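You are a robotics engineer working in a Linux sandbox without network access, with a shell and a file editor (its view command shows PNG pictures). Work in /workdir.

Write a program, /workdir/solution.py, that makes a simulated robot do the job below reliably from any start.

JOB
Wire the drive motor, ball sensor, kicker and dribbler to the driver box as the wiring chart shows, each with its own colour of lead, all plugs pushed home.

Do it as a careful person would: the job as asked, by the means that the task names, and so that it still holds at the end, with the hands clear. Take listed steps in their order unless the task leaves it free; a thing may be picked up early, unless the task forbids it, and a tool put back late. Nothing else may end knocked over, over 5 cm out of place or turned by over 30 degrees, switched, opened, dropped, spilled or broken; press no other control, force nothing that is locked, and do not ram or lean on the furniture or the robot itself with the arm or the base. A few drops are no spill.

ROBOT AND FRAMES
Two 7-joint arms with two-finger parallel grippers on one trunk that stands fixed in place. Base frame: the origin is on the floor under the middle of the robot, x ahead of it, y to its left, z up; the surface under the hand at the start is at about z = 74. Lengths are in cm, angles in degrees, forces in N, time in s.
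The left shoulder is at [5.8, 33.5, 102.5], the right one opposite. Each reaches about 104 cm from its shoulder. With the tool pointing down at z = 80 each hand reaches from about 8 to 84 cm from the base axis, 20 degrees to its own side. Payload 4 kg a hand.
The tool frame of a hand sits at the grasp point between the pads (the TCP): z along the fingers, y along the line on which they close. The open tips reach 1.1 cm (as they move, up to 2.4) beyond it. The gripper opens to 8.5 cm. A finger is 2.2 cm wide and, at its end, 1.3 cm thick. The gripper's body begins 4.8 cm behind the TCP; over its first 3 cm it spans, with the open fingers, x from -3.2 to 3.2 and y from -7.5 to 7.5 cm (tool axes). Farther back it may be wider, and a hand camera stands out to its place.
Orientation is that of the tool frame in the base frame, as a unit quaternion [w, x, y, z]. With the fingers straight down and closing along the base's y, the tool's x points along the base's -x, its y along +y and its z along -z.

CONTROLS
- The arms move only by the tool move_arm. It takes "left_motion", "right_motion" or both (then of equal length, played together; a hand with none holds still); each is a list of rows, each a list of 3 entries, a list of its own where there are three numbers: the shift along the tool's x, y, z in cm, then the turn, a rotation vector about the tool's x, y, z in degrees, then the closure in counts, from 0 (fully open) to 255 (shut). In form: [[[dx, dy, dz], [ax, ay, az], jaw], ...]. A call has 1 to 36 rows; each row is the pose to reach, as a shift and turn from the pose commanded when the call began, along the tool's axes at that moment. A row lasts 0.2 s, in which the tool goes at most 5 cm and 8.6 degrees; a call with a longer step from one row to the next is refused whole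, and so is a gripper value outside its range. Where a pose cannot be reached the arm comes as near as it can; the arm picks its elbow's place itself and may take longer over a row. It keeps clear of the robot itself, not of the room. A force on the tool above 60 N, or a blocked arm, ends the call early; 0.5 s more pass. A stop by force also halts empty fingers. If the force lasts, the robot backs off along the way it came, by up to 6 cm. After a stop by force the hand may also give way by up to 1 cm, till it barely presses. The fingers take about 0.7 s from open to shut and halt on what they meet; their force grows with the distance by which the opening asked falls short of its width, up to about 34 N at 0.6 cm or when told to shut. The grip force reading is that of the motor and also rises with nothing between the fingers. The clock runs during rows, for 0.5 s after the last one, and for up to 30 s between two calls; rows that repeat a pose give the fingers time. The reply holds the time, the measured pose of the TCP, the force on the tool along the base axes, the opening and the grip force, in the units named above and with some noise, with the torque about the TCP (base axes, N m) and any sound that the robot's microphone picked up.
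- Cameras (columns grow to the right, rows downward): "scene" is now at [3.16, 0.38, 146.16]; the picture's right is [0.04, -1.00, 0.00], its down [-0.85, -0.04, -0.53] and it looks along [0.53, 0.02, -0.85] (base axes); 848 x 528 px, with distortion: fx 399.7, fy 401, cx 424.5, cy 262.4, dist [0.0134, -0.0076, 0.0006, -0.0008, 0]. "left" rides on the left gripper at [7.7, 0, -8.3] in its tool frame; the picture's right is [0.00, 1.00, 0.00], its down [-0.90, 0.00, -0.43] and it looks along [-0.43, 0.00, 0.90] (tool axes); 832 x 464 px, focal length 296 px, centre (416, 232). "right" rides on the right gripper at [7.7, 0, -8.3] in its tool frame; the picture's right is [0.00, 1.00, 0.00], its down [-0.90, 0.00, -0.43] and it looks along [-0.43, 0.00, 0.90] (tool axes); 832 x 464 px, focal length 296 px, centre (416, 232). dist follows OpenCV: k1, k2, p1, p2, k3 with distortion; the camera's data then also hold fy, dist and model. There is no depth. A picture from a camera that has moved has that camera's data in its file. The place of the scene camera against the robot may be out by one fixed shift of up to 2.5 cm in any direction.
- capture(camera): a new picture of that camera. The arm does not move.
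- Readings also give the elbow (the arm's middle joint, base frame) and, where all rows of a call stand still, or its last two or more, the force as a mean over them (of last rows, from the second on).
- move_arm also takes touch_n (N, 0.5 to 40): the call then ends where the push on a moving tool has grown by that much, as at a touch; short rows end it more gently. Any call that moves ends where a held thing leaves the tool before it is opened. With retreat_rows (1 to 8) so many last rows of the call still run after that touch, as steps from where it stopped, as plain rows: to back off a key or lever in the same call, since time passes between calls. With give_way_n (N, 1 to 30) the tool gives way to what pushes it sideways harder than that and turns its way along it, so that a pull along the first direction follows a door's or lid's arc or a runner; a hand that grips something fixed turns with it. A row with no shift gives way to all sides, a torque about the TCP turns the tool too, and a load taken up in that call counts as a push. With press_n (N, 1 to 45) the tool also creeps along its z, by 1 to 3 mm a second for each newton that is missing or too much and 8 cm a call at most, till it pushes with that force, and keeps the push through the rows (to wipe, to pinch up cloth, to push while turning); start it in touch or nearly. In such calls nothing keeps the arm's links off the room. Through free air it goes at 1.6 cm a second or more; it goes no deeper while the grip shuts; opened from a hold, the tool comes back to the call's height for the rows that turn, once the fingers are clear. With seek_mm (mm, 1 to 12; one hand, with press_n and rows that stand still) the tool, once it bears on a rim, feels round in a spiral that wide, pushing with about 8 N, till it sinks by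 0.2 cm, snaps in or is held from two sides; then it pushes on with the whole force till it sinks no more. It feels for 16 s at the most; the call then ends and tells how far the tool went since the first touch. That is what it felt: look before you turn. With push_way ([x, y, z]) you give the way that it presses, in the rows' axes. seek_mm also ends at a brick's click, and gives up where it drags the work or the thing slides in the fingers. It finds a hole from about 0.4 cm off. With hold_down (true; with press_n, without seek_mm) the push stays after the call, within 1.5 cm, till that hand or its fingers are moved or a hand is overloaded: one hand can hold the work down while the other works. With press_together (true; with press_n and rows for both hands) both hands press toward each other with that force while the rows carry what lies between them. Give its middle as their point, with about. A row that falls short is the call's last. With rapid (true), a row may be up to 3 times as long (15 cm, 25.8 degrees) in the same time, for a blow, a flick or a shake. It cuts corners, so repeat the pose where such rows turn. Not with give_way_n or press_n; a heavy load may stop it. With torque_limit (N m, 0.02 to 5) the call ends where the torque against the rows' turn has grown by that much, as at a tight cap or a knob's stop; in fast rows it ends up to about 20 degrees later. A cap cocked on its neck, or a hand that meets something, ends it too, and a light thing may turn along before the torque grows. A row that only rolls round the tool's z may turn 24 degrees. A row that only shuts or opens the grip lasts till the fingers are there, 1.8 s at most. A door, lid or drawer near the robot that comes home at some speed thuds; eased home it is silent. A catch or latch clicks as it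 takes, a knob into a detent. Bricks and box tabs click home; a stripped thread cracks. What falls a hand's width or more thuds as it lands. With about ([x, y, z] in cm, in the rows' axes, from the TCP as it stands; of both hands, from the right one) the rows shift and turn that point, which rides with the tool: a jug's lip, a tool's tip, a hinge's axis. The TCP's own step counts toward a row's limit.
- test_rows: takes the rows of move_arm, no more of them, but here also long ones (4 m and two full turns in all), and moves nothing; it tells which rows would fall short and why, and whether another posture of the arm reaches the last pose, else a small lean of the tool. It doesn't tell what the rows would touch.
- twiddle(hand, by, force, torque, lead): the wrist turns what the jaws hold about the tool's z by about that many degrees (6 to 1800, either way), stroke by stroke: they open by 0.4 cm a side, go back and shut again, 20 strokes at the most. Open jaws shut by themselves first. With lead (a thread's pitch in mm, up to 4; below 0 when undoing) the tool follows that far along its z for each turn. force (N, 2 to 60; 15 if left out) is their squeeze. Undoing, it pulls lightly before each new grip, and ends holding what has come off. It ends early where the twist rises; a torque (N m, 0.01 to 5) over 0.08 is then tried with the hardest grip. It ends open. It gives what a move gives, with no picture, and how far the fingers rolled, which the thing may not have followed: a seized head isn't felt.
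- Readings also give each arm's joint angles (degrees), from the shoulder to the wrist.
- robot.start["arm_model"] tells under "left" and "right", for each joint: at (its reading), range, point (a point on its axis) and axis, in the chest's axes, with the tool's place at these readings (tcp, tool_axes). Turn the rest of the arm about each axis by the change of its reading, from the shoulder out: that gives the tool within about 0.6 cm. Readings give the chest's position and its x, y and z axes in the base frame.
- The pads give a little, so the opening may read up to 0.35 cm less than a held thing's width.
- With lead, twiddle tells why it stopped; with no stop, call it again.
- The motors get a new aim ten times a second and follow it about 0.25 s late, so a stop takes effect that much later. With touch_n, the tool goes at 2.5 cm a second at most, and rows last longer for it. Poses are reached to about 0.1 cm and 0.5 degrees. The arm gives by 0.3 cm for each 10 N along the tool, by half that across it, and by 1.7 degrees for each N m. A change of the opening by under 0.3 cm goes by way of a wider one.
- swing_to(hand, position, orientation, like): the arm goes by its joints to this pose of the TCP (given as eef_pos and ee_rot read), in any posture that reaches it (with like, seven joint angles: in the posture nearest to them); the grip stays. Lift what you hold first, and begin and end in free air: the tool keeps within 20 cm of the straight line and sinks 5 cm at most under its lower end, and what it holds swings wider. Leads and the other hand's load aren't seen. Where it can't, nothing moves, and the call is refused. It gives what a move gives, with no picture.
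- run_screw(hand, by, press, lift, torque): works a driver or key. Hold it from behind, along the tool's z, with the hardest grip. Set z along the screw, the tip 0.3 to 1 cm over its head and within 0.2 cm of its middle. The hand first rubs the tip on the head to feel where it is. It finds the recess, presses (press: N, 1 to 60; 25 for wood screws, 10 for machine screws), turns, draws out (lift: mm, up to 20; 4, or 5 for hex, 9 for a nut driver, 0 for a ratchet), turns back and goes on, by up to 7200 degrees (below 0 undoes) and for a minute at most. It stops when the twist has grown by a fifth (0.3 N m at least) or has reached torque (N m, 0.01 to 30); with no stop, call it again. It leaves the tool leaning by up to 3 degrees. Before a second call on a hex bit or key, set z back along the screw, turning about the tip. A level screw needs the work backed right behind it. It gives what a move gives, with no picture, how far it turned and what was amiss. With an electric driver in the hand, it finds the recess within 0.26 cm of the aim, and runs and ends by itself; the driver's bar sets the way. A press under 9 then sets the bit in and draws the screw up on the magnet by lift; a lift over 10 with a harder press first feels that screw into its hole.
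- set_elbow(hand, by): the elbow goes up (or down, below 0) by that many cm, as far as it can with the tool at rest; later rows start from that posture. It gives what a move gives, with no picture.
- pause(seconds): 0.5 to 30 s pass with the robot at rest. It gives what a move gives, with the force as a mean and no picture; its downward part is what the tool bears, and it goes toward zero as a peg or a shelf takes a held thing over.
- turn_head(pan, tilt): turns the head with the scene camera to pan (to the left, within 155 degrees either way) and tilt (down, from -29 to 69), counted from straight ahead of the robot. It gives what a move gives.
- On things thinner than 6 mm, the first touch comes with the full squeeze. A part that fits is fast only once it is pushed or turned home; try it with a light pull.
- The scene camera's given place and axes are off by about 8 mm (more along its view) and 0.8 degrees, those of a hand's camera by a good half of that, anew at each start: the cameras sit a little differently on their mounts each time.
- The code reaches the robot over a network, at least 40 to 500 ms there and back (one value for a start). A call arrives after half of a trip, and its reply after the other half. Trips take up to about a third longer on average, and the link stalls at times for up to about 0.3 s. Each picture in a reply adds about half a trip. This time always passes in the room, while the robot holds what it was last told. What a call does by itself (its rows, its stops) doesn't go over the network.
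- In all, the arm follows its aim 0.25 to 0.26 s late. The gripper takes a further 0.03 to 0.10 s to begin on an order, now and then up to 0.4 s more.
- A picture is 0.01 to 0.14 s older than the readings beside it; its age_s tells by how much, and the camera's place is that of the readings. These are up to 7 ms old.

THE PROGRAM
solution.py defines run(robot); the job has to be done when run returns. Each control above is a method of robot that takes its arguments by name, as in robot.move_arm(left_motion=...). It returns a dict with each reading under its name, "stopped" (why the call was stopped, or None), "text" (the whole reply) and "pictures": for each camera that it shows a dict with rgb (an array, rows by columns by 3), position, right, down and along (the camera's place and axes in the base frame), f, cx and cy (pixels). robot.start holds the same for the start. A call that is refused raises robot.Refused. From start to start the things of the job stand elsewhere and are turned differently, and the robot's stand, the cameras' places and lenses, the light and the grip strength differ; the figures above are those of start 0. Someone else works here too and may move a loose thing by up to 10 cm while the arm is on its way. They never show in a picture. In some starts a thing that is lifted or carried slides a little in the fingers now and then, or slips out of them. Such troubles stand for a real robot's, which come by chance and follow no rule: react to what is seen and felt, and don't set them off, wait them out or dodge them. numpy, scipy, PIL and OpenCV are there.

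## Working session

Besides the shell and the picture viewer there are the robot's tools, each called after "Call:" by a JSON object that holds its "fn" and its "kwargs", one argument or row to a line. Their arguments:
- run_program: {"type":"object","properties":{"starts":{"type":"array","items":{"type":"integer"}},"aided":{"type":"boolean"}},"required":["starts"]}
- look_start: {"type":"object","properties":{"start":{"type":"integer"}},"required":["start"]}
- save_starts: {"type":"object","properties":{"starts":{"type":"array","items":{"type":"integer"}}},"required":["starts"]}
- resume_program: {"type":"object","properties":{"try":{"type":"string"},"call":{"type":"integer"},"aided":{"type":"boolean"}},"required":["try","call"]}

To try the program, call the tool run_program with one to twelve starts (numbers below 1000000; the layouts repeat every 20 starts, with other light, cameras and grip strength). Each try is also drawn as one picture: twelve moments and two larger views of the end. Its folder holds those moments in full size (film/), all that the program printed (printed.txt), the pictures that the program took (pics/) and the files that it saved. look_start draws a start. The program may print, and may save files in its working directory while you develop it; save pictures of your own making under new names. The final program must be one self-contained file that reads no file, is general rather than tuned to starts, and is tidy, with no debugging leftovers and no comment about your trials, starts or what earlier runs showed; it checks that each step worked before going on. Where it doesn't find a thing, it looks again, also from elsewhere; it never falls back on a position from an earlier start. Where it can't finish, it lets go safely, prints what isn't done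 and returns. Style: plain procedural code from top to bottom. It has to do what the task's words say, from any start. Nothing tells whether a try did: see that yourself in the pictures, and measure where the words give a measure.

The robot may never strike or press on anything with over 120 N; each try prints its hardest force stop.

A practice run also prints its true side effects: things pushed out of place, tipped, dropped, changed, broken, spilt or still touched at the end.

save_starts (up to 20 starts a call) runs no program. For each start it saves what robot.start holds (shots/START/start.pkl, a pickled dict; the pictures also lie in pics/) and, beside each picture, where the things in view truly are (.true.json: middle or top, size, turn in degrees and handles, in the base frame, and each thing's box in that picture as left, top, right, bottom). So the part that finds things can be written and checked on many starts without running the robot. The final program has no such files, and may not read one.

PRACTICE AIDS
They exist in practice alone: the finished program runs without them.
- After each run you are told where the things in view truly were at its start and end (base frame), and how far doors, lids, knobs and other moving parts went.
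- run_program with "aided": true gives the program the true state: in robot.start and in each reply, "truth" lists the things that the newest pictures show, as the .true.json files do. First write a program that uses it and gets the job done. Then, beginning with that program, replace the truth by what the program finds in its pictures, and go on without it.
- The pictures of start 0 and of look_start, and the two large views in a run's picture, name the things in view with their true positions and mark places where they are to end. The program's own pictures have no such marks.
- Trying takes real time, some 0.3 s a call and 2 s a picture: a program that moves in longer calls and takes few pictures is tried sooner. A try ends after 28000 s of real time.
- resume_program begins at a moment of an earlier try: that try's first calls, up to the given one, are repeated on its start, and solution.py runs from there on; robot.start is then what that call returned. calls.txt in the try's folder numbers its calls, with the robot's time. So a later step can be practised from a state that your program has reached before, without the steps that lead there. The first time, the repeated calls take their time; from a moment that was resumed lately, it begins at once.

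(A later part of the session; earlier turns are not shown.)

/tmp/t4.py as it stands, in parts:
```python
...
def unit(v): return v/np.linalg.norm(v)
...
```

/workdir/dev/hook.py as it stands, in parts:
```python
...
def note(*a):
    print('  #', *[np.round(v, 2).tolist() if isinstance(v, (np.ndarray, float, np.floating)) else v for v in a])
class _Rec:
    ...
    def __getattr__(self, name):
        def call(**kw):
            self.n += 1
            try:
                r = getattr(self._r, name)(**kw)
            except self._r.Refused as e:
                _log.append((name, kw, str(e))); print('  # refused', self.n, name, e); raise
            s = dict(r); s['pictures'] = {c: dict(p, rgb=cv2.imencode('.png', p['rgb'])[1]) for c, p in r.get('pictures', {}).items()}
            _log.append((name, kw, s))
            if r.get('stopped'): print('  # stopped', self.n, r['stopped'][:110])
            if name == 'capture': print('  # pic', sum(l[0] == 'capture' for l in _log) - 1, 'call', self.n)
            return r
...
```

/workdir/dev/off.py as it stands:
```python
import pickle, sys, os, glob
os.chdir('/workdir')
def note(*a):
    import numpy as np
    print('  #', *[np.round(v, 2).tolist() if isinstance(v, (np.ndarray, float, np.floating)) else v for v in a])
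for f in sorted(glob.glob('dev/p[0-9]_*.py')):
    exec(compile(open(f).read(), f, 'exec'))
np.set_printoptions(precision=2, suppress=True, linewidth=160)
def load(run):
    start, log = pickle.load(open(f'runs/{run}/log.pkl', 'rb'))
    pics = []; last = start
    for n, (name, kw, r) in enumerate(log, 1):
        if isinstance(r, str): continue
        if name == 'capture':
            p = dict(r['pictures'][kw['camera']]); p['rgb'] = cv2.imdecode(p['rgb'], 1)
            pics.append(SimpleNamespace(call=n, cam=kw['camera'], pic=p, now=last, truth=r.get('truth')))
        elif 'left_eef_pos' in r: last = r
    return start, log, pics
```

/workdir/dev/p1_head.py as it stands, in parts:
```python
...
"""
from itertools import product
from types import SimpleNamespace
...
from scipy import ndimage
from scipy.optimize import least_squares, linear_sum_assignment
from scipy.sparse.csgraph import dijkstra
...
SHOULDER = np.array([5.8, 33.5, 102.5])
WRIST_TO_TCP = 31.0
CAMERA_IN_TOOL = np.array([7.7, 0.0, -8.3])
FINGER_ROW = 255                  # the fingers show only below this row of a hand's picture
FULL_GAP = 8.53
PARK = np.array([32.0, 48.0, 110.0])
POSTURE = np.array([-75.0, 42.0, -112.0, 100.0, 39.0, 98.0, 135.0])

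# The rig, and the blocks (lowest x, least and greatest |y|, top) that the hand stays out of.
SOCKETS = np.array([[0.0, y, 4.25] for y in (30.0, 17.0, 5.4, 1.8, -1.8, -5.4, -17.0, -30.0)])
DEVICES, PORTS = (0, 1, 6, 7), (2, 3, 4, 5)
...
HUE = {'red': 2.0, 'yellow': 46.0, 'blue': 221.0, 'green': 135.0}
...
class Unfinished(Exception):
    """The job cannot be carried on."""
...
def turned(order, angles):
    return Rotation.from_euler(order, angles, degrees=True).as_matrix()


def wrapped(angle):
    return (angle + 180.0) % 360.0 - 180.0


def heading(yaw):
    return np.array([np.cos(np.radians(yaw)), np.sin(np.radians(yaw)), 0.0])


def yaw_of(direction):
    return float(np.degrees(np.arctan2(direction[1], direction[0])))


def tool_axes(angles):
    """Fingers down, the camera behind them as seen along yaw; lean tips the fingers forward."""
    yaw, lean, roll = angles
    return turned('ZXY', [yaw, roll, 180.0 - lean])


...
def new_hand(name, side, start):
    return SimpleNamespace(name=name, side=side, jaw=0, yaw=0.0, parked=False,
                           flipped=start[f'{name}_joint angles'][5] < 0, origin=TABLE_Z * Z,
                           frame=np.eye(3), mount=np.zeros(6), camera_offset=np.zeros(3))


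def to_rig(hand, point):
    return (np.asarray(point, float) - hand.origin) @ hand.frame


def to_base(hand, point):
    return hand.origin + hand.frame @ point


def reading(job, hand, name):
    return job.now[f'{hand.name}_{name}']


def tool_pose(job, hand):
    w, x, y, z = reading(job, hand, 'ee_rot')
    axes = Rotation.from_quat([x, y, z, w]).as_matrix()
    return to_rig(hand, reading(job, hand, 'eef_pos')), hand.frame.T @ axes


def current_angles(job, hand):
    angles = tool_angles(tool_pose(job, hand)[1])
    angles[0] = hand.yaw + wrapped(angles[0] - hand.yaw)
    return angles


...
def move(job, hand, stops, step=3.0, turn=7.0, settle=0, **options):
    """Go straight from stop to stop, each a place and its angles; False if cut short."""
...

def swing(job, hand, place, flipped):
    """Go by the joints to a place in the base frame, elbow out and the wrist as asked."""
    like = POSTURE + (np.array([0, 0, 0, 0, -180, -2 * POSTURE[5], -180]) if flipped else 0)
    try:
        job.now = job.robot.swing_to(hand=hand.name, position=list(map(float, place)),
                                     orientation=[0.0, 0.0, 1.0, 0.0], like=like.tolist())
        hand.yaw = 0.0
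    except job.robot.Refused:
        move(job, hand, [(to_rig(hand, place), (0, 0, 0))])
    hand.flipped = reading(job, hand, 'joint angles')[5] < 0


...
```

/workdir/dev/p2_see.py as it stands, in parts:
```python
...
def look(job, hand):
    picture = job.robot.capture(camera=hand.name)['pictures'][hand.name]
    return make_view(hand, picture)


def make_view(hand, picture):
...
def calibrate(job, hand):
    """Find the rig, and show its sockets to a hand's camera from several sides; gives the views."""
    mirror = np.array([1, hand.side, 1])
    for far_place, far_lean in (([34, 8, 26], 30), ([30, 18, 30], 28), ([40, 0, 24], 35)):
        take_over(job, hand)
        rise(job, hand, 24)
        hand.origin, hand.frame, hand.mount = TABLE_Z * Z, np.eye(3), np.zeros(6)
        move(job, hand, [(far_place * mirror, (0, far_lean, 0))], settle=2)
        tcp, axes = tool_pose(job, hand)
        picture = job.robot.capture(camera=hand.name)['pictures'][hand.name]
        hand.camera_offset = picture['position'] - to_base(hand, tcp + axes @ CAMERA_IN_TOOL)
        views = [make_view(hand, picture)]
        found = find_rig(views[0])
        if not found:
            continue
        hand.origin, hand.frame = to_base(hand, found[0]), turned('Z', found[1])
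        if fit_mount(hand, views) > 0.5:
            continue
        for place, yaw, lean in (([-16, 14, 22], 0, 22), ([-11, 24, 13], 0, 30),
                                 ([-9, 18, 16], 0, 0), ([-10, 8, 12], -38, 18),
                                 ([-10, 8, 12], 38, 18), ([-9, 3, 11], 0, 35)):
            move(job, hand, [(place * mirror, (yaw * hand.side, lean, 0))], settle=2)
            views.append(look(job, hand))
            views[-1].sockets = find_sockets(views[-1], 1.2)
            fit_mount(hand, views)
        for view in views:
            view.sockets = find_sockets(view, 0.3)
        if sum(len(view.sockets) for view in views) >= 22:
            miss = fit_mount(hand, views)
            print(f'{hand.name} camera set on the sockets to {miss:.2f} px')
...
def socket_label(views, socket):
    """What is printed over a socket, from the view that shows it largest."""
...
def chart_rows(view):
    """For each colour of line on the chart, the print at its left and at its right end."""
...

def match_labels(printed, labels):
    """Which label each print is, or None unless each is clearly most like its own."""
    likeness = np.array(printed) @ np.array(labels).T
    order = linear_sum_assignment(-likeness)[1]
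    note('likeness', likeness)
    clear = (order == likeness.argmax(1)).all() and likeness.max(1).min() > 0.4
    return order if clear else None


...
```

```bash
cd /workdir && python3 - <<'EOF'
s=open('dev/p1_head.py').read()
s=s.replace('''WRIST_TO_TCP = 31.0
''','''UPPER_ARM, FOREARM, WRIST_TO_TCP = 42.1, 31.5, 31.0
JOINT_LIMITS = np.array([175, 126, 175, 145, 175, 117, 175])
ELBOW_OUT = 55.0                  # how far the elbow is kept swung outwards from the top
''')
s=s.replace('''PARK = np.array([32.0, 48.0, 110.0])
POSTURE = np.array([-75.0, 42.0, -112.0, 100.0, 39.0, 98.0, 135.0])
''','''PARK = np.array([40.0, 50.0, 110.0])
''')
s=s.replace('''def wrapped(angle):''','''def unit(vector):
    return vector / np.linalg.norm(vector)


def wrapped(angle):''')
a=s.index('def swing(job, hand, place, flipped):')
s=s[:a]+'''def elbow_circle(hand, place, axes):
    """From the shoulder, mirrored to the left arm: the wrist, and the elbow by its swing."""
    wrist = to_base(hand, place - WRIST_TO_TCP * axes[:, 2]) * [1, hand.side, 1] - SHOULDER
    reach, line = np.linalg.norm(wrist), unit(wrist)
    along = min((reach ** 2 + UPPER_ARM ** 2 - FOREARM ** 2) / (2 * reach), UPPER_ARM - 0.01)
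    top = unit(Z - line * line[2]) * np.sqrt(UPPER_ARM ** 2 - along ** 2)
    return wrist, along * line, np.array([top, np.cross(top, line)])


def posture(hand, place, angles, flipped):
    """The joint angles that give this pose with the elbow out and the wrist flipped or not."""
    wrist, middle, spokes = elbow_circle(hand, place, tool_axes(angles))
    elbow = middle + heading(ELBOW_OUT)[:2] @ spokes
    upper, fore = unit(elbow), unit(wrist - elbow)
    hinge = unit(np.cross(upper, fore))
    mirror = np.diag([1, hand.side, 1])
    tool = mirror @ hand.frame @ tool_axes(angles) @ mirror @ turned('Z', 180)
    frames = [np.c_[np.cross(hinge, upper), hinge, upper],
              np.c_[np.cross(hinge, fore), hinge, fore].T @ tool]
    first, last = Rotation.from_matrix(frames).as_euler('ZYZ', degrees=True)
    if flipped:
        last = wrapped(last * [1, -1, 1] + [180, 0, 180])
    return np.r_[first * [-1, 1, 1], np.degrees(np.arccos(upper @ fore)), last]


def joint_room(hand, poses, flipped):
    """The least distance of any joint from its end along these poses."""
    joints = np.unwrap([posture(hand, *pose, flipped) for pose in poses], period=360, axis=0)
    return min((JOINT_LIMITS - np.abs(joints)).min(), joints[:, 3].min() - 15)


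def ease_elbow(job, hand):
    _, middle, spokes = elbow_circle(hand, *tool_pose(job, hand))
    elbow = reading(job, hand, 'elbow') * np.array([1, hand.side, 1]) - SHOULDER - middle
    swing = yaw_of(spokes @ elbow)
    if swing > 3 and abs(swing - ELBOW_OUT) > 14:
        by = (heading(ELBOW_OUT)[:2] @ spokes - elbow)[2]
        try:
            job.now = job.robot.set_elbow(hand=hand.name, by=float(by))
        except job.robot.Refused:
            print(f'the {hand.name} elbow stays where it is')


def travel(job, hand, place, angles, **options):
    """A long straight move, made in stages so that the elbow stays out."""
    start, start_angles = tool_pose(job, hand)[0], current_angles(job, hand)
    shift, change = np.asarray(place) - start, np.asarray(angles) - start_angles
    count = int(np.ceil(max(np.linalg.norm(shift) / 24, np.linalg.norm(change) / 100, 0.1)))
    for stage in np.arange(1, count + 1) / count:
        stop = start + stage * shift, start_angles + stage * change
        if not move(job, hand, [stop], **options):
            return False
        ease_elbow(job, hand)
    return True


def rise(job, hand, height):
    """Bring the hand straight up, and out from over the rig."""
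    place, angles = tool_pose(job, hand)[0], current_angles(job, hand)
    if place[2] < height - 1:
        above = np.array([place[0], place[1], height])
        upright = (angles[0], 0, 0)
        move(job, hand, [(above, angles), ([min(above[0], -8), above[1], height], upright)])


def set_wrist(job, hand, flipped):
    """Swing the arm, out at its side, into the posture with the wrist flipped or not."""
    for offset in ([0, 0, 0], [-2, -18, 0], [-8, -2, 0], [4, 6, 4]):
        place = to_rig(hand, (PARK + offset) * [1, hand.side, 1])
        travel(job, hand, place, (0, 0, 0))
        for state in dict.fromkeys((hand.flipped, flipped)):
            try:
                job.now = job.robot.swing_to(
                    hand=hand.name, position=to_base(hand, place).tolist(),
                    orientation=[0.0, 0.0, 1.0, 0.0],
                    like=posture(hand, place, (0, 0, 0), state).tolist())
            except job.robot.Refused:
                continue
        hand.yaw, hand.flipped = 0.0, reading(job, hand, 'joint angles')[5] < 0
        if hand.flipped == flipped:
            return


def park(job, hand):
    if not hand.parked:
        rise(job, hand, 24)
        hand.jaw = 0
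        travel(job, hand, to_rig(hand, PARK * [1, hand.side, 1]), (0, 0, 0), step=4.0)
        set_wrist(job, hand, hand.flipped)
        hand.parked = True


def take_over(job, hand, flipped=None):
    """Make this hand the working one, with the other out of the way."""
    for other in job.hands:
        if other is not hand:
            park(job, other)
    if flipped is not None and flipped != hand.flipped:
        rise(job, hand, 24)
        set_wrist(job, hand, flipped)
    hand.parked = False
'''
open('dev/p1_head.py','w').write(s)

s=open('dev/p2_see.py').read()
s=s.replace('''        take_over(job, hand)
        rise(job, hand, 24)
        hand.origin''','''        take_over(job, hand, flipped=True)
        rise(job, hand, 24)
        hand.origin''')
s=s.replace("move(job, hand, [(far_place * mirror, (0, far_lean, 0))], settle=2)","travel(job, hand, far_place * mirror, (0, far_lean, 0), settle=1)")
s=s.replace("move(job, hand, [(place * mirror, (yaw * hand.side, lean, 0))], settle=2)","travel(job, hand, place * mirror, (yaw * hand.side, lean, 0), settle=1)")
s=s.replace('''(([34, 8, 26], 30), ([30, 18, 30], 28), ([40, 0, 24], 35))''','''(([37, 6, 28], 28), ([32, 12, 32], 24), ([41, -2, 26], 32))''')
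s=s.replace('''(([-16, 14, 22], 0, 22), ([-11, 24, 13], 0, 30),
                                 ([-9, 18, 16], 0, 0), ([-10, 8, 12], -38, 18),
                                 ([-10, 8, 12], 38, 18), ([-9, 3, 11], 0, 35))''','''(([-14, 10, 22], 0, 18), ([-9, 21, 13], 0, 18),
                                 ([-9, 14, 16], 0, 0), ([-10, 8, 12], -38, 18),
                                 ([-10, 8, 12], 38, 18), ([-9, 2, 11], 0, 33))''')
a=s.index('def match_labels')
s=s[:a]+'''def best_match(likeness):
    """Which label each print is, or None unless one way to pair them is clearly the best."""
    orders = np.array(list(permutations(range(len(likeness)))))
    scores = likeness[np.arange(len(likeness)), orders].sum(1)
    second, best = np.sort(scores)[-2:]
    note('likeness', likeness, best - second)
    return orders[scores.argmax()] if best - second > 0.3 and best > 0.5 * len(likeness) else None


def read_chart(job, views):
    """The sockets of each colour's lead, left one first, by the words on chart and boxes."""
    labels = np.array([socket_label(views, socket) for socket in range(len(SOCKETS))])
    prints = {colour: [] for colour in HUE}
    for hand in sorted(job.hands, key=lambda hand: hand.parked):
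        take_over(job, hand)
        rise(job, hand, 22)
        for place, lean in (([-3, -3, 24], 60), ([-2, -1, 22], 66), ([-4, 3, 26], 54)):
            travel(job, hand, np.array(place) * [1, hand.side, 1], (0, lean, 0), settle=1)
            for colour, row in chart_rows(look(job, hand)).items():
                prints[colour].append(row)
            if not all(prints.values()):
                continue
            likeness = np.array([np.mean(rows, axis=0) for rows in prints.values()]) @ labels.T
            devices, ports = best_match(likeness[:, 0, DEVICES]), best_match(likeness[:, 1, PORTS])
            if devices is not None and ports is not None:
                break
        travel(job, hand, [-16, 0, 28], (0, 10, 0))
        if all(prints.values()) and devices is not None and ports is not None:
            return {colour: sorted((DEVICES[device], PORTS[port]))
                    for colour, device, port in zip(prints, devices, ports)}
    raise Unfinished('the wiring chart could not be read')
'''
open('dev/p2_see.py','w').write(s)
s=open('dev/p1_head.py').read()
s=s.replace('from itertools import product','from itertools import permutations, product').replace('least_squares, linear_sum_assignment','least_squares')
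open('dev/p1_head.py','w').write(s)
EOF
cat > dev/t_main.py <<'EOF'


def run(robot):
    hands = [new_hand('left', 1, robot.start), new_hand('right', -1, robot.start)]
    job = SimpleNamespace(robot=robot, now=robot.start, hands=hands)
    views = [view for hand in hands for view in calibrate(job, hand)]
    note('time', job.now['time'])
    try:
        print(read_chart(job, views))
    except Unfinished as e:
        print(e)
    hand = hands[1]
    take_over(job, hand)
    travel(job, hand, [-20, -8, 38], (0, 0, 0), settle=1)
    look(job, hand)
    note(hand.name, job.now['time'], reading(job, hand, 'joint angles'), reading(job, hand, 'elbow'))
EOF
python3 - <<'EOF'
s=open('/workdir/dev/hook.py').read()
s=s.replace("            if name == 'capture':","""            for l in r['text'].split('\\n'):
                if 'out of reach' in l or 'heard' in l: print('  #', self.n, l[:200])
            if name == 'swing_to': print('  # swing', self.n, r['time'], r[kw['hand'] + '_joint angles'])
            if name == 'capture':""")
open('/workdir/dev/hook.py','w').write(s)
EOF
cat dev/p1_head.py dev/p2_see.py dev/t_main.py dev/hook.py > solution.py; python3 -c "import solution"
```

```text
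(no output)
```

Call:
{"fn": "run_program", "kwargs": {
  "starts": [3,13,9,17]
}}

```text
start 3: the program ran to its end; ended at 151 s after 71 calls; force stops 0; side effects: none; picture: runs/008_start3/film.png
truly, at the start (base frame, cm): red lead middle [40.5, 6.0, 74.3]; red plug middle [41.1, -7.0, 74.7], turned -99.0 degrees; red plug middle [46.0, -5.8, 74.7], turned 123.0 degrees; yellow lead middle [60.4, -28.4, 74.3]; yellow plug middle [55.4, -16.5, 74.7], turned -80.0 degrees; yellow plug middle [60.4, -15.0, 74.7], turned 39.0 degrees; blue lead middle [49.5, 7.8, 74.3]; blue plug middle [53.1, -4.6, 74.7], turned -66.0 degrees; blue plug middle [57.8, -2.2, 74.7], turned 151.0 degrees; green lead middle [44.7, -29.7, 74.3]; green plug middle [41.5, -17.1, 74.7], turned 175.0 degrees; green plug middle [46.7, -16.9, 74.7], turned 108.0 degrees
truly, at the end (base frame, cm): red lead middle [40.5, 6.0, 74.3]; red plug middle [41.1, -7.0, 74.7], turned -99.0 degrees; red plug middle [46.0, -5.8, 74.7], turned 123.0 degrees; yellow lead middle [60.4, -28.4, 74.3]; yellow plug middle [55.4, -16.5, 74.7], turned -80.0 degrees; yellow plug middle [60.4, -15.0, 74.7], turned 39.0 degrees; blue lead middle [49.5, 7.8, 74.3]; blue plug middle [53.1, -4.6, 74.7], turned -66.0 degrees; blue plug middle [57.8, -2.2, 74.7], turned 151.0 degrees; green lead middle [44.7, -29.7, 74.3]; green plug middle [41.5, -17.1, 74.7], turned 175.0 degrees; green plug middle [46.7, -16.9, 74.7], turned 108.0 degrees
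  # swing 3 18.2 [-77.9, 36.9, -95.2, 84.7, 37.3, 97.7, 166.8]
  # swing 7 26.7 [-78.2, 37.3, -96.1, 84.8, 37.5, 97.9, 166.5]
  # refused 8 swing_to it found no way there; nothing moved
  # swing 11 31.1 [-60.7, 35.7, -107.2, 94.0, 34.2, 96.6, 134.3]
  # swing 12 47.8 [-62.3, 33.4, -105.5, 94.3, -147.6, -94.8, -42.8]
  # pic 0 call 17
  # pic 1 call 19
  # pic 2 call 22
  # pic 3 call 24
  # pic 4 call 26
  # pic 5 call 28
  # pic 6 call 30
left camera set on the sockets to 0.07 px
  # mount [0.21, 0.36, 1.76, 0.62, 0.42, 0.04] [64.0, -9.93, 73.94] 0.05 [0.13, 0.01, -0.02] [8, 8, 5, 5, 6, 6, 6]
  # swing 37 87.6 [-78.1, 36.4, -94.7, 84.7, -143.4, -97.3, -12.5]
  # swing 39 89.3 [-78.6, 37.1, -96.0, 84.9, 37.2, 97.3, 167.3]
  # swing 40 103.6 [-78.3, 36.0, -94.3, 84.7, -143.8, -97.0, -12.2]
  # pic 7 call 45
  # pic 8 call 48
  # pic 9 call 50
  # pic 10 call 52
  # pic 11 call 55
  # pic 12 call 58
  # pic 13 call 60
right camera set on the sockets to 0.06 px
  # mount [-0.24, 0.22, -0.93, 0.19, 0.23, -0.67] [64.03, -10.01, 74.03] 0.02 [-0.13, 0.0, -0.07] [8, 8, 5, 5, 5, 6, 7]
  # time 134.2
  # pic 14 call 63
  # pic 15 call 65
  # pic 16 call 68
  # likeness [[0.69, 0.13, 0.17, 0.18], [0.17, 0.74, 0.19, 0.02], [0.07, 0.1, 0.86, -0.13], [0.21, 0.04, -0.12, 0.71]] 1.0
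  # likeness [[0.31, 0.84, 0.44, 0.08], [-0.1, -0.13, 0.0, 0.82], [0.88, 0.23, 0.04, -0.16], [-0.14, 0.2, 0.14, 0.27]] 0.34
{'red': [0, 3], 'yellow': [1, 5], 'blue': [2, 6], 'green': [4, 7]}
  # pic 17 call 71
  # right 150.6 [-23.9, 41.3, -97.3, 76.4, -137.3, -104.9, -62.6] [30.35, -44.94, 134.39]
  # wall 133 cpu 12

start 13: the program ran to its end; ended at 155 s after 67 calls; force stops 0; side effects: none; picture: runs/008_start13/film.png
truly, at the start (base frame, cm): red lead middle [23.1, 29.5, 74.3]; red plug middle [22.1, 16.6, 74.7], turned 106.0 degrees; red plug middle [27.3, 17.2, 74.7], turned 54.0 degrees; yellow lead middle [46.4, -23.1, 74.3]; yellow plug middle [42.6, -11.3, 74.7], turned -91.0 degrees; yellow plug middle [47.4, -9.5, 74.7], turned 34.0 degrees; blue lead middle [34.7, 16.6, 74.3]; blue plug middle [37.7, 4.0, 74.7], turned -172.0 degrees; blue plug middle [42.4, 6.2, 74.7], turned 172.0 degrees; green lead middle [28.7, -5.6, 74.3]; green plug middle [28.2, 7.4, 74.7], turned 163.0 degrees; green plug middle [33.3, 6.6, 74.7], turned 96.0 degrees; wiring chart middle [71.4, 6.5, 87.3], turned -82.0 degrees
truly, at the end (base frame, cm): red lead middle [23.1, 29.5, 74.3]; red plug middle [22.1, 16.6, 74.7], turned 106.0 degrees; red plug middle [27.3, 17.2, 74.7], turned 54.0 degrees; yellow lead middle [46.4, -23.1, 74.3]; yellow plug middle [42.6, -11.3, 74.7], turned -91.0 degrees; yellow plug middle [47.4, -9.5, 74.7], turned 34.0 degrees; blue lead middle [34.7, 16.6, 74.3]; blue plug middle [37.7, 4.0, 74.7], turned -172.0 degrees; blue plug middle [42.4, 6.2, 74.7], turned 172.0 degrees; green lead middle [28.7, -5.6, 74.3]; green plug middle [28.2, 7.4, 74.7], turned 163.0 degrees; green plug middle [33.3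, 6.6, 74.7], turned 96.0 degrees
  # swing 5 9.8 [-78.1, 37.4, -96.1, 84.8, 37.6, 97.9, 166.4]
  # swing 9 17.7 [-78.2, 37.6, -96.4, 84.9, 37.8, 98.0, 166.3]
  # refused 10 swing_to it found no way there; nothing moved
  # swing 13 23.4 [-60.9, 35.5, -107.0, 94.1, 34.0, 96.4, 134.6]
  # swing 14 41.1 [-62.1, 33.8, -105.8, 94.2, -147.4, -95.0, -43.2]
  # pic 0 call 19
  # pic 1 call 21
  # pic 2 call 24
  # pic 3 call 26
  # pic 4 call 28
  # pic 5 call 30
  # pic 6 call 32
left camera set on the sockets to 0.06 px
  # mount [-0.15, -0.05, -1.1, 0.14, -0.27, -0.44] [49.0, 5.01, 74.05] 0.03 [0.14, 0.08, -0.04] [8, 8, 5, 5, 5, 6, 7]
  # swing 38 86.0 [-78.4, 36.5, -95.0, 84.9, -143.4, -97.2, -12.5]
  # swing 40 89.1 [-78.1, 37.4, -96.2, 84.8, 37.6, 97.9, 166.4]
  # swing 41 105.3 [-78.9, 35.6, -94.2, 85.1, -144.2, -96.3, -11.5]
  # pic 7 call 46
  # pic 8 call 48
  # pic 9 call 50
  # pic 10 call 53
  # pic 11 call 55
  # pic 12 call 57
  # pic 13 call 59
right camera set on the sockets to 0.07 px
  # mount [-0.04, -0.37, -0.53, 0.03, 0.05, 0.54] [48.99, 5.06, 74.09] 0.03 [-0.12, -0.08, -0.08] [8, 8, 6, 5, 5, 6, 7]
  # time 137.9
  # pic 14 call 63
  # likeness [[0.4, -0.02, 0.02, 0.29], [0.05, 0.6, 0.13, 0.14], [0.03, 0.04, 0.92, -0.0], [0.03, 0.09, -0.12, 0.72]] 0.8
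  # likeness [[0.2, 0.86, 0.51, 0.04], [-0.11, -0.19, -0.04, 0.93], [0.95, 0.26, -0.01, -0.19], [0.02, 0.52, 0.97, 0.15]] 0.8
{'red': [0, 3], 'yellow': [1, 5], 'blue': [2, 6], 'green': [4, 7]}
  # pic 15 call 67
  # right 154.5 [1.8, 37.3, -97.6, 81.2, -142.4, -101.9, -92.4] [30.82, -33.71, 136.17]
  # wall 132 cpu 12

start 9: the program ran to its end; ended at 155 s after 64 calls; force stops 0; side effects: none; picture: runs/008_start9/film.png
truly, at the start (base frame, cm): red lead middle [27.1, 19.5, 74.3]; red plug middle [27.3, 6.5, 74.7], turned 111.0 degrees; red plug middle [32.4, 7.6, 74.7], turned 59.0 degrees; yellow lead middle [49.0, -14.2, 74.3]; yellow plug middle [42.5, -3.4, 74.7], turned -75.0 degrees; yellow plug middle [47.2, -1.0, 74.7], turned 116.0 degrees; blue lead middle [51.5, 34.8, 74.3]; blue plug middle [47.6, 23.8, 74.7], turned -18.0 degrees; blue plug middle [52.2, 21.3, 74.7], turned 138.0 degrees; green lead middle [45.5, -25.0, 74.3]; green plug middle [41.7, -12.6, 74.7], turned 177.0 degrees; green plug middle [46.9, -12.1, 74.7], turned -99.0 degrees; wiring chart middle [80.8, 12.7, 87.3], turned -90.0 degrees
truly, at the end (base frame, cm): red lead middle [27.1, 19.5, 74.3]; red plug middle [27.3, 6.5, 74.7], turned 111.0 degrees; red plug middle [32.4, 7.6, 74.7], turned 59.0 degrees; yellow lead middle [49.0, -14.2, 74.3]; yellow plug middle [42.5, -3.4, 74.7], turned -75.0 degrees; yellow plug middle [47.2, -1.0, 74.7], turned 116.0 degrees; blue lead middle [51.5, 34.8, 74.3]; blue plug middle [47.6, 23.8, 74.7], turned -18.0 degrees; blue plug middle [52.2, 21.3, 74.7], turned 138.0 degrees; green lead middle [45.5, -25.0, 74.3]; green plug middle [41.7, -12.6, 74.7], turned 177.0 degrees; green plug middle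 [46.9, -12.1, 74.7], turned -99.0 degrees
  # swing 5 11.4 [-78.2, 37.3, -96.0, 84.9, 37.5, 97.8, 166.6]
  # swing 7 15.4 [-78.4, 37.0, -95.8, 84.9, 37.2, 97.5, 166.9]
  # refused 8 swing_to it found no way there; nothing moved
  # swing 11 21.2 [-60.8, 35.7, -107.1, 94.1, 34.1, 96.5, 134.3]
  # swing 12 38.1 [-62.2, 33.6, -105.4, 94.1, -147.7, -94.9, -42.8]
  # pic 0 call 17
  # pic 1 call 19
  # pic 2 call 22
  # pic 3 call 24
  # pic 4 call 26
  # pic 5 call 28
  # pic 6 call 30
left camera set on the sockets to 0.09 px
  # mount [-0.09, -0.34, 0.71, 0.09, 0.21, -0.59] [53.98, 5.01, 73.98] 0.13 [0.02, 0.13, -0.02] [8, 8, 6, 5, 5, 6, 7]
  # swing 35 83.7 [-78.3, 36.2, -94.5, 84.9, -143.7, -97.0, -12.1]
  # swing 37 86.0 [-78.2, 37.3, -96.0, 84.9, 37.5, 97.8, 166.6]
  # swing 38 103.1 [-78.3, 36.2, -94.3, 84.7, -143.8, -96.9, -11.8]
  # pic 7 call 43
  # pic 8 call 45
  # pic 9 call 47
  # pic 10 call 50
  # pic 11 call 52
  # pic 12 call 54
  # pic 13 call 56
right camera set on the sockets to 0.09 px
  # mount [0.28, -0.03, -0.32, -0.28, 0.08, 0.3] [53.94, 5.06, 74.01] 0.03 [-0.01, -0.1, -0.08] [8, 8, 5, 5, 5, 6, 7]
  # time 137.4
  # pic 14 call 60
  # likeness [[0.71, 0.04, 0.1, 0.27], [0.22, 0.81, 0.21, -0.0], [0.23, 0.08, 0.72, -0.03], [0.14, 0.01, -0.03, 0.72]] 1.02
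  # likeness [[0.26, 0.74, 0.5, 0.17], [-0.07, -0.2, -0.02, 0.84], [0.94, 0.18, 0.02, -0.05], [0.15, 0.52, 0.93, 0.22]] 0.64
{'red': [0, 3], 'yellow': [1, 5], 'blue': [2, 6], 'green': [4, 7]}
  # pic 15 call 64
  # right 154.1 [1.8, 37.1, -90.8, 75.9, -141.8, -101.7, -83.6] [31.14, -33.14, 136.33]
  # wall 135 cpu 12

start 17: the program ran to its end; ended at 143 s after 66 calls; force stops 0; side effects: none; picture: runs/008_start17/film.png
truly, at the start (base frame, cm): red lead middle [39.8, 17.1, 74.3]; red plug middle [30.3, 8.2, 74.7], turned -89.0 degrees; red plug middle [34.5, 5.2, 74.7], turned 47.0 degrees; yellow lead middle [49.4, -27.3, 74.3]; yellow plug middle [44.5, -15.3, 74.7], turned -96.0 degrees; yellow plug middle [49.6, -14.1, 74.7], turned 105.0 degrees; blue lead middle [45.9, 25.3, 74.4]; blue plug middle [49.1, 12.0, 74.7], turned -72.0 degrees; blue plug middle [52.7, 15.4, 74.7], turned -28.0 degrees; green lead middle [36.9, -19.8, 74.3]; green plug middle [30.7, -8.5, 74.7], turned -171.0 degrees; green plug middle [35.7, -6.9, 74.7], turned 122.0 degrees; wiring chart middle [75.8, 12.5, 87.3], turned -88.0 degrees
truly, at the end (base frame, cm): red lead middle [39.8, 17.1, 74.3]; red plug middle [30.3, 8.2, 74.7], turned -89.0 degrees; red plug middle [34.5, 5.2, 74.7], turned 47.0 degrees; yellow lead middle [49.4, -27.3, 74.3]; yellow plug middle [44.5, -15.3, 74.7], turned -96.0 degrees; yellow plug middle [49.6, -14.1, 74.7], turned 105.0 degrees; blue lead middle [45.9, 25.3, 74.4]; blue plug middle [49.1, 12.0, 74.7], turned -72.0 degrees; blue plug middle [52.7, 15.4, 74.7], turned -28.0 degrees; green lead middle [36.9, -19.8, 74.3]; green plug middle [30.7, -8.5, 74.7], turned -171.0 degrees; green plug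 middle [35.7, -6.9, 74.7], turned 122.0 degrees
  # swing 6 10.9 [-78.4, 36.8, -95.4, 84.8, 37.0, 97.4, 167.2]
  # swing 11 20.4 [-78.3, 37.3, -96.0, 84.8, 37.5, 97.7, 166.7]
  # swing 12 38.6 [-78.6, 35.6, -93.7, 84.8, -144.5, -96.4, -11.6]
  # pic 0 call 17
  # pic 1 call 19
  # pic 2 call 22
  # pic 3 call 24
  # pic 4 call 26
  # pic 5 call 28
  # pic 6 call 30
left camera set on the sockets to 0.08 px
  # mount [0.32, -0.21, 1.09, 0.24, -0.03, 0.28] [53.98, 0.05, 74.03] 0.01 [-0.13, 0.08, 0.02] [8, 8, 6, 4, 5, 6, 7]
  # swing 37 79.6 [-78.5, 36.2, -94.8, 84.9, -143.5, -97.0, -12.5]
  # swing 39 81.5 [-78.5, 36.8, -95.5, 85.0, 37.0, 97.3, 167.1]
  # swing 40 100.1 [-78.7, 35.8, -94.4, 85.1, -143.9, -96.4, -11.8]
  # pic 7 call 45
  # pic 8 call 47
  # pic 9 call 50
  # pic 10 call 52
  # pic 11 call 54
  # pic 12 call 56
  # pic 13 call 58
right camera set on the sockets to 0.08 px
  # mount [0.2, 0.14, -1.57, 0.23, -0.01, -0.08] [53.62, 0.03, 74.37] 0.01 [0.49, -0.03, -0.39] [8, 8, 5, 6, 5, 6, 7]
  # time 128.3
  # pic 14 call 62
  # likeness [[0.7, 0.17, 0.17, 0.15], [0.15, 0.9, 0.17, 0.04], [0.07, 0.15, 0.73, -0.11], [0.13, 0.03, -0.09, 0.75]] 1.17
  # likeness [[0.27, 0.82, 0.47, 0.24], [-0.07, -0.2, 0.07, 0.89], [0.9, 0.2, 0.01, -0.03], [0.14, 0.51, 0.92, 0.31]] 0.77
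{'red': [0, 3], 'yellow': [1, 5], 'blue': [2, 6], 'green': [4, 7]}
  # pic 15 call 66
  # right 142.3 [-9.4, 37.1, -98.3, 82.0, -142.5, -101.5, -82.2] [30.21, -38.11, 136.32]
  # wall 125 cpu 12
```

```bash
cd /workdir && cat > /tmp/t2.py <<'EOF'
exec(open('/workdir/dev/off.py').read())
for run in ('008_start17','008_start3'):
  start,log,pics=load(run)
  for p in pics[:15]:
    hand=new_hand(p.cam,1,start); job=SimpleNamespace(now=p.now); tcp,axes=tool_pose(job,hand)
    print(p.call,p.cam,log[p.call-2][0],p.pic['position']-to_base(hand,tcp+axes@CAMERA_IN_TOOL))
start,log,pics=load('008_start3')
ims=[]
old=lettering
def lettering(ink,last=False):
    ims.append(cv2.resize(np.clip(ink*1.3,0,255).astype(np.uint8),(452,96))); r=old(ink,last)
    ims.append(cv2.resize(np.clip(r.reshape(16,64)*2000+128,0,255).astype(np.uint8),(452,96))); return r
for p in pics[14:17]:
    print(list(chart_rows(make_view(hand,p.pic))))
while len(ims)%4: ims.append(ims[-1]*0)
cv2.imwrite('v/a.png',np.vstack([np.hstack(ims[i:i+4]) for i in range(0,len(ims),4)]))
cv2.imwrite('v/b.png',np.vstack([p.pic['rgb'][...,::-1] for p in pics[14:17]]))
EOF
python3 /tmp/t2.py
```

```text
17 left set_elbow [-0.13  0.08  0.02]
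19 left move_arm [-0.1   0.07  0.02]
22 left set_elbow [-0.13  0.09 -0.02]
24 left move_arm [-0.12  0.11  0.01]
26 left move_arm [-0.11  0.07  0.01]
28 left move_arm [-0.11  0.1   0.01]
30 left move_arm [-0.13  0.1   0.02]
45 right set_elbow [ 0.49 -0.03 -0.39]
47 right move_arm [ 0.4  -0.04 -0.42]
50 right set_elbow [ 0.44 -0.08 -0.42]
52 right move_arm [ 0.33 -0.09 -0.51]
54 right move_arm [ 0.34  0.12 -0.42]
56 right move_arm [ 0.37 -0.22 -0.4 ]
58 right move_arm [ 0.52 -0.05 -0.31]
62 right set_elbow [ 0.53 -0.05 -0.14]
17 left set_elbow [ 0.13  0.01 -0.02]
19 left move_arm [ 0.11  0.03 -0.  ]
22 left set_elbow [0.11 0.03 0.01]
24 left move_arm [0.15 0.07 0.04]
26 left move_arm [0.14 0.04 0.01]
28 left move_arm [0.11 0.02 0.02]
30 left move_arm [ 0.12 -0.   -0.01]
45 right set_elbow [-0.13  0.   -0.07]
48 right set_elbow [-0.08 -0.03 -0.07]
50 right move_arm [-0.1  -0.   -0.06]
52 right move_arm [-0.07 -0.06 -0.05]
55 right set_elbow [-0.09 -0.01 -0.1 ]
58 right set_elbow [-0.1  -0.05 -0.06]
60 right move_arm [-0.08 -0.04 -0.05]
63 right move_arm [-0.12 -0.02 -0.08]
['red', 'yellow', 'blue']
['red', 'yellow', 'blue']
['red', 'yellow', 'blue', 'green']
```

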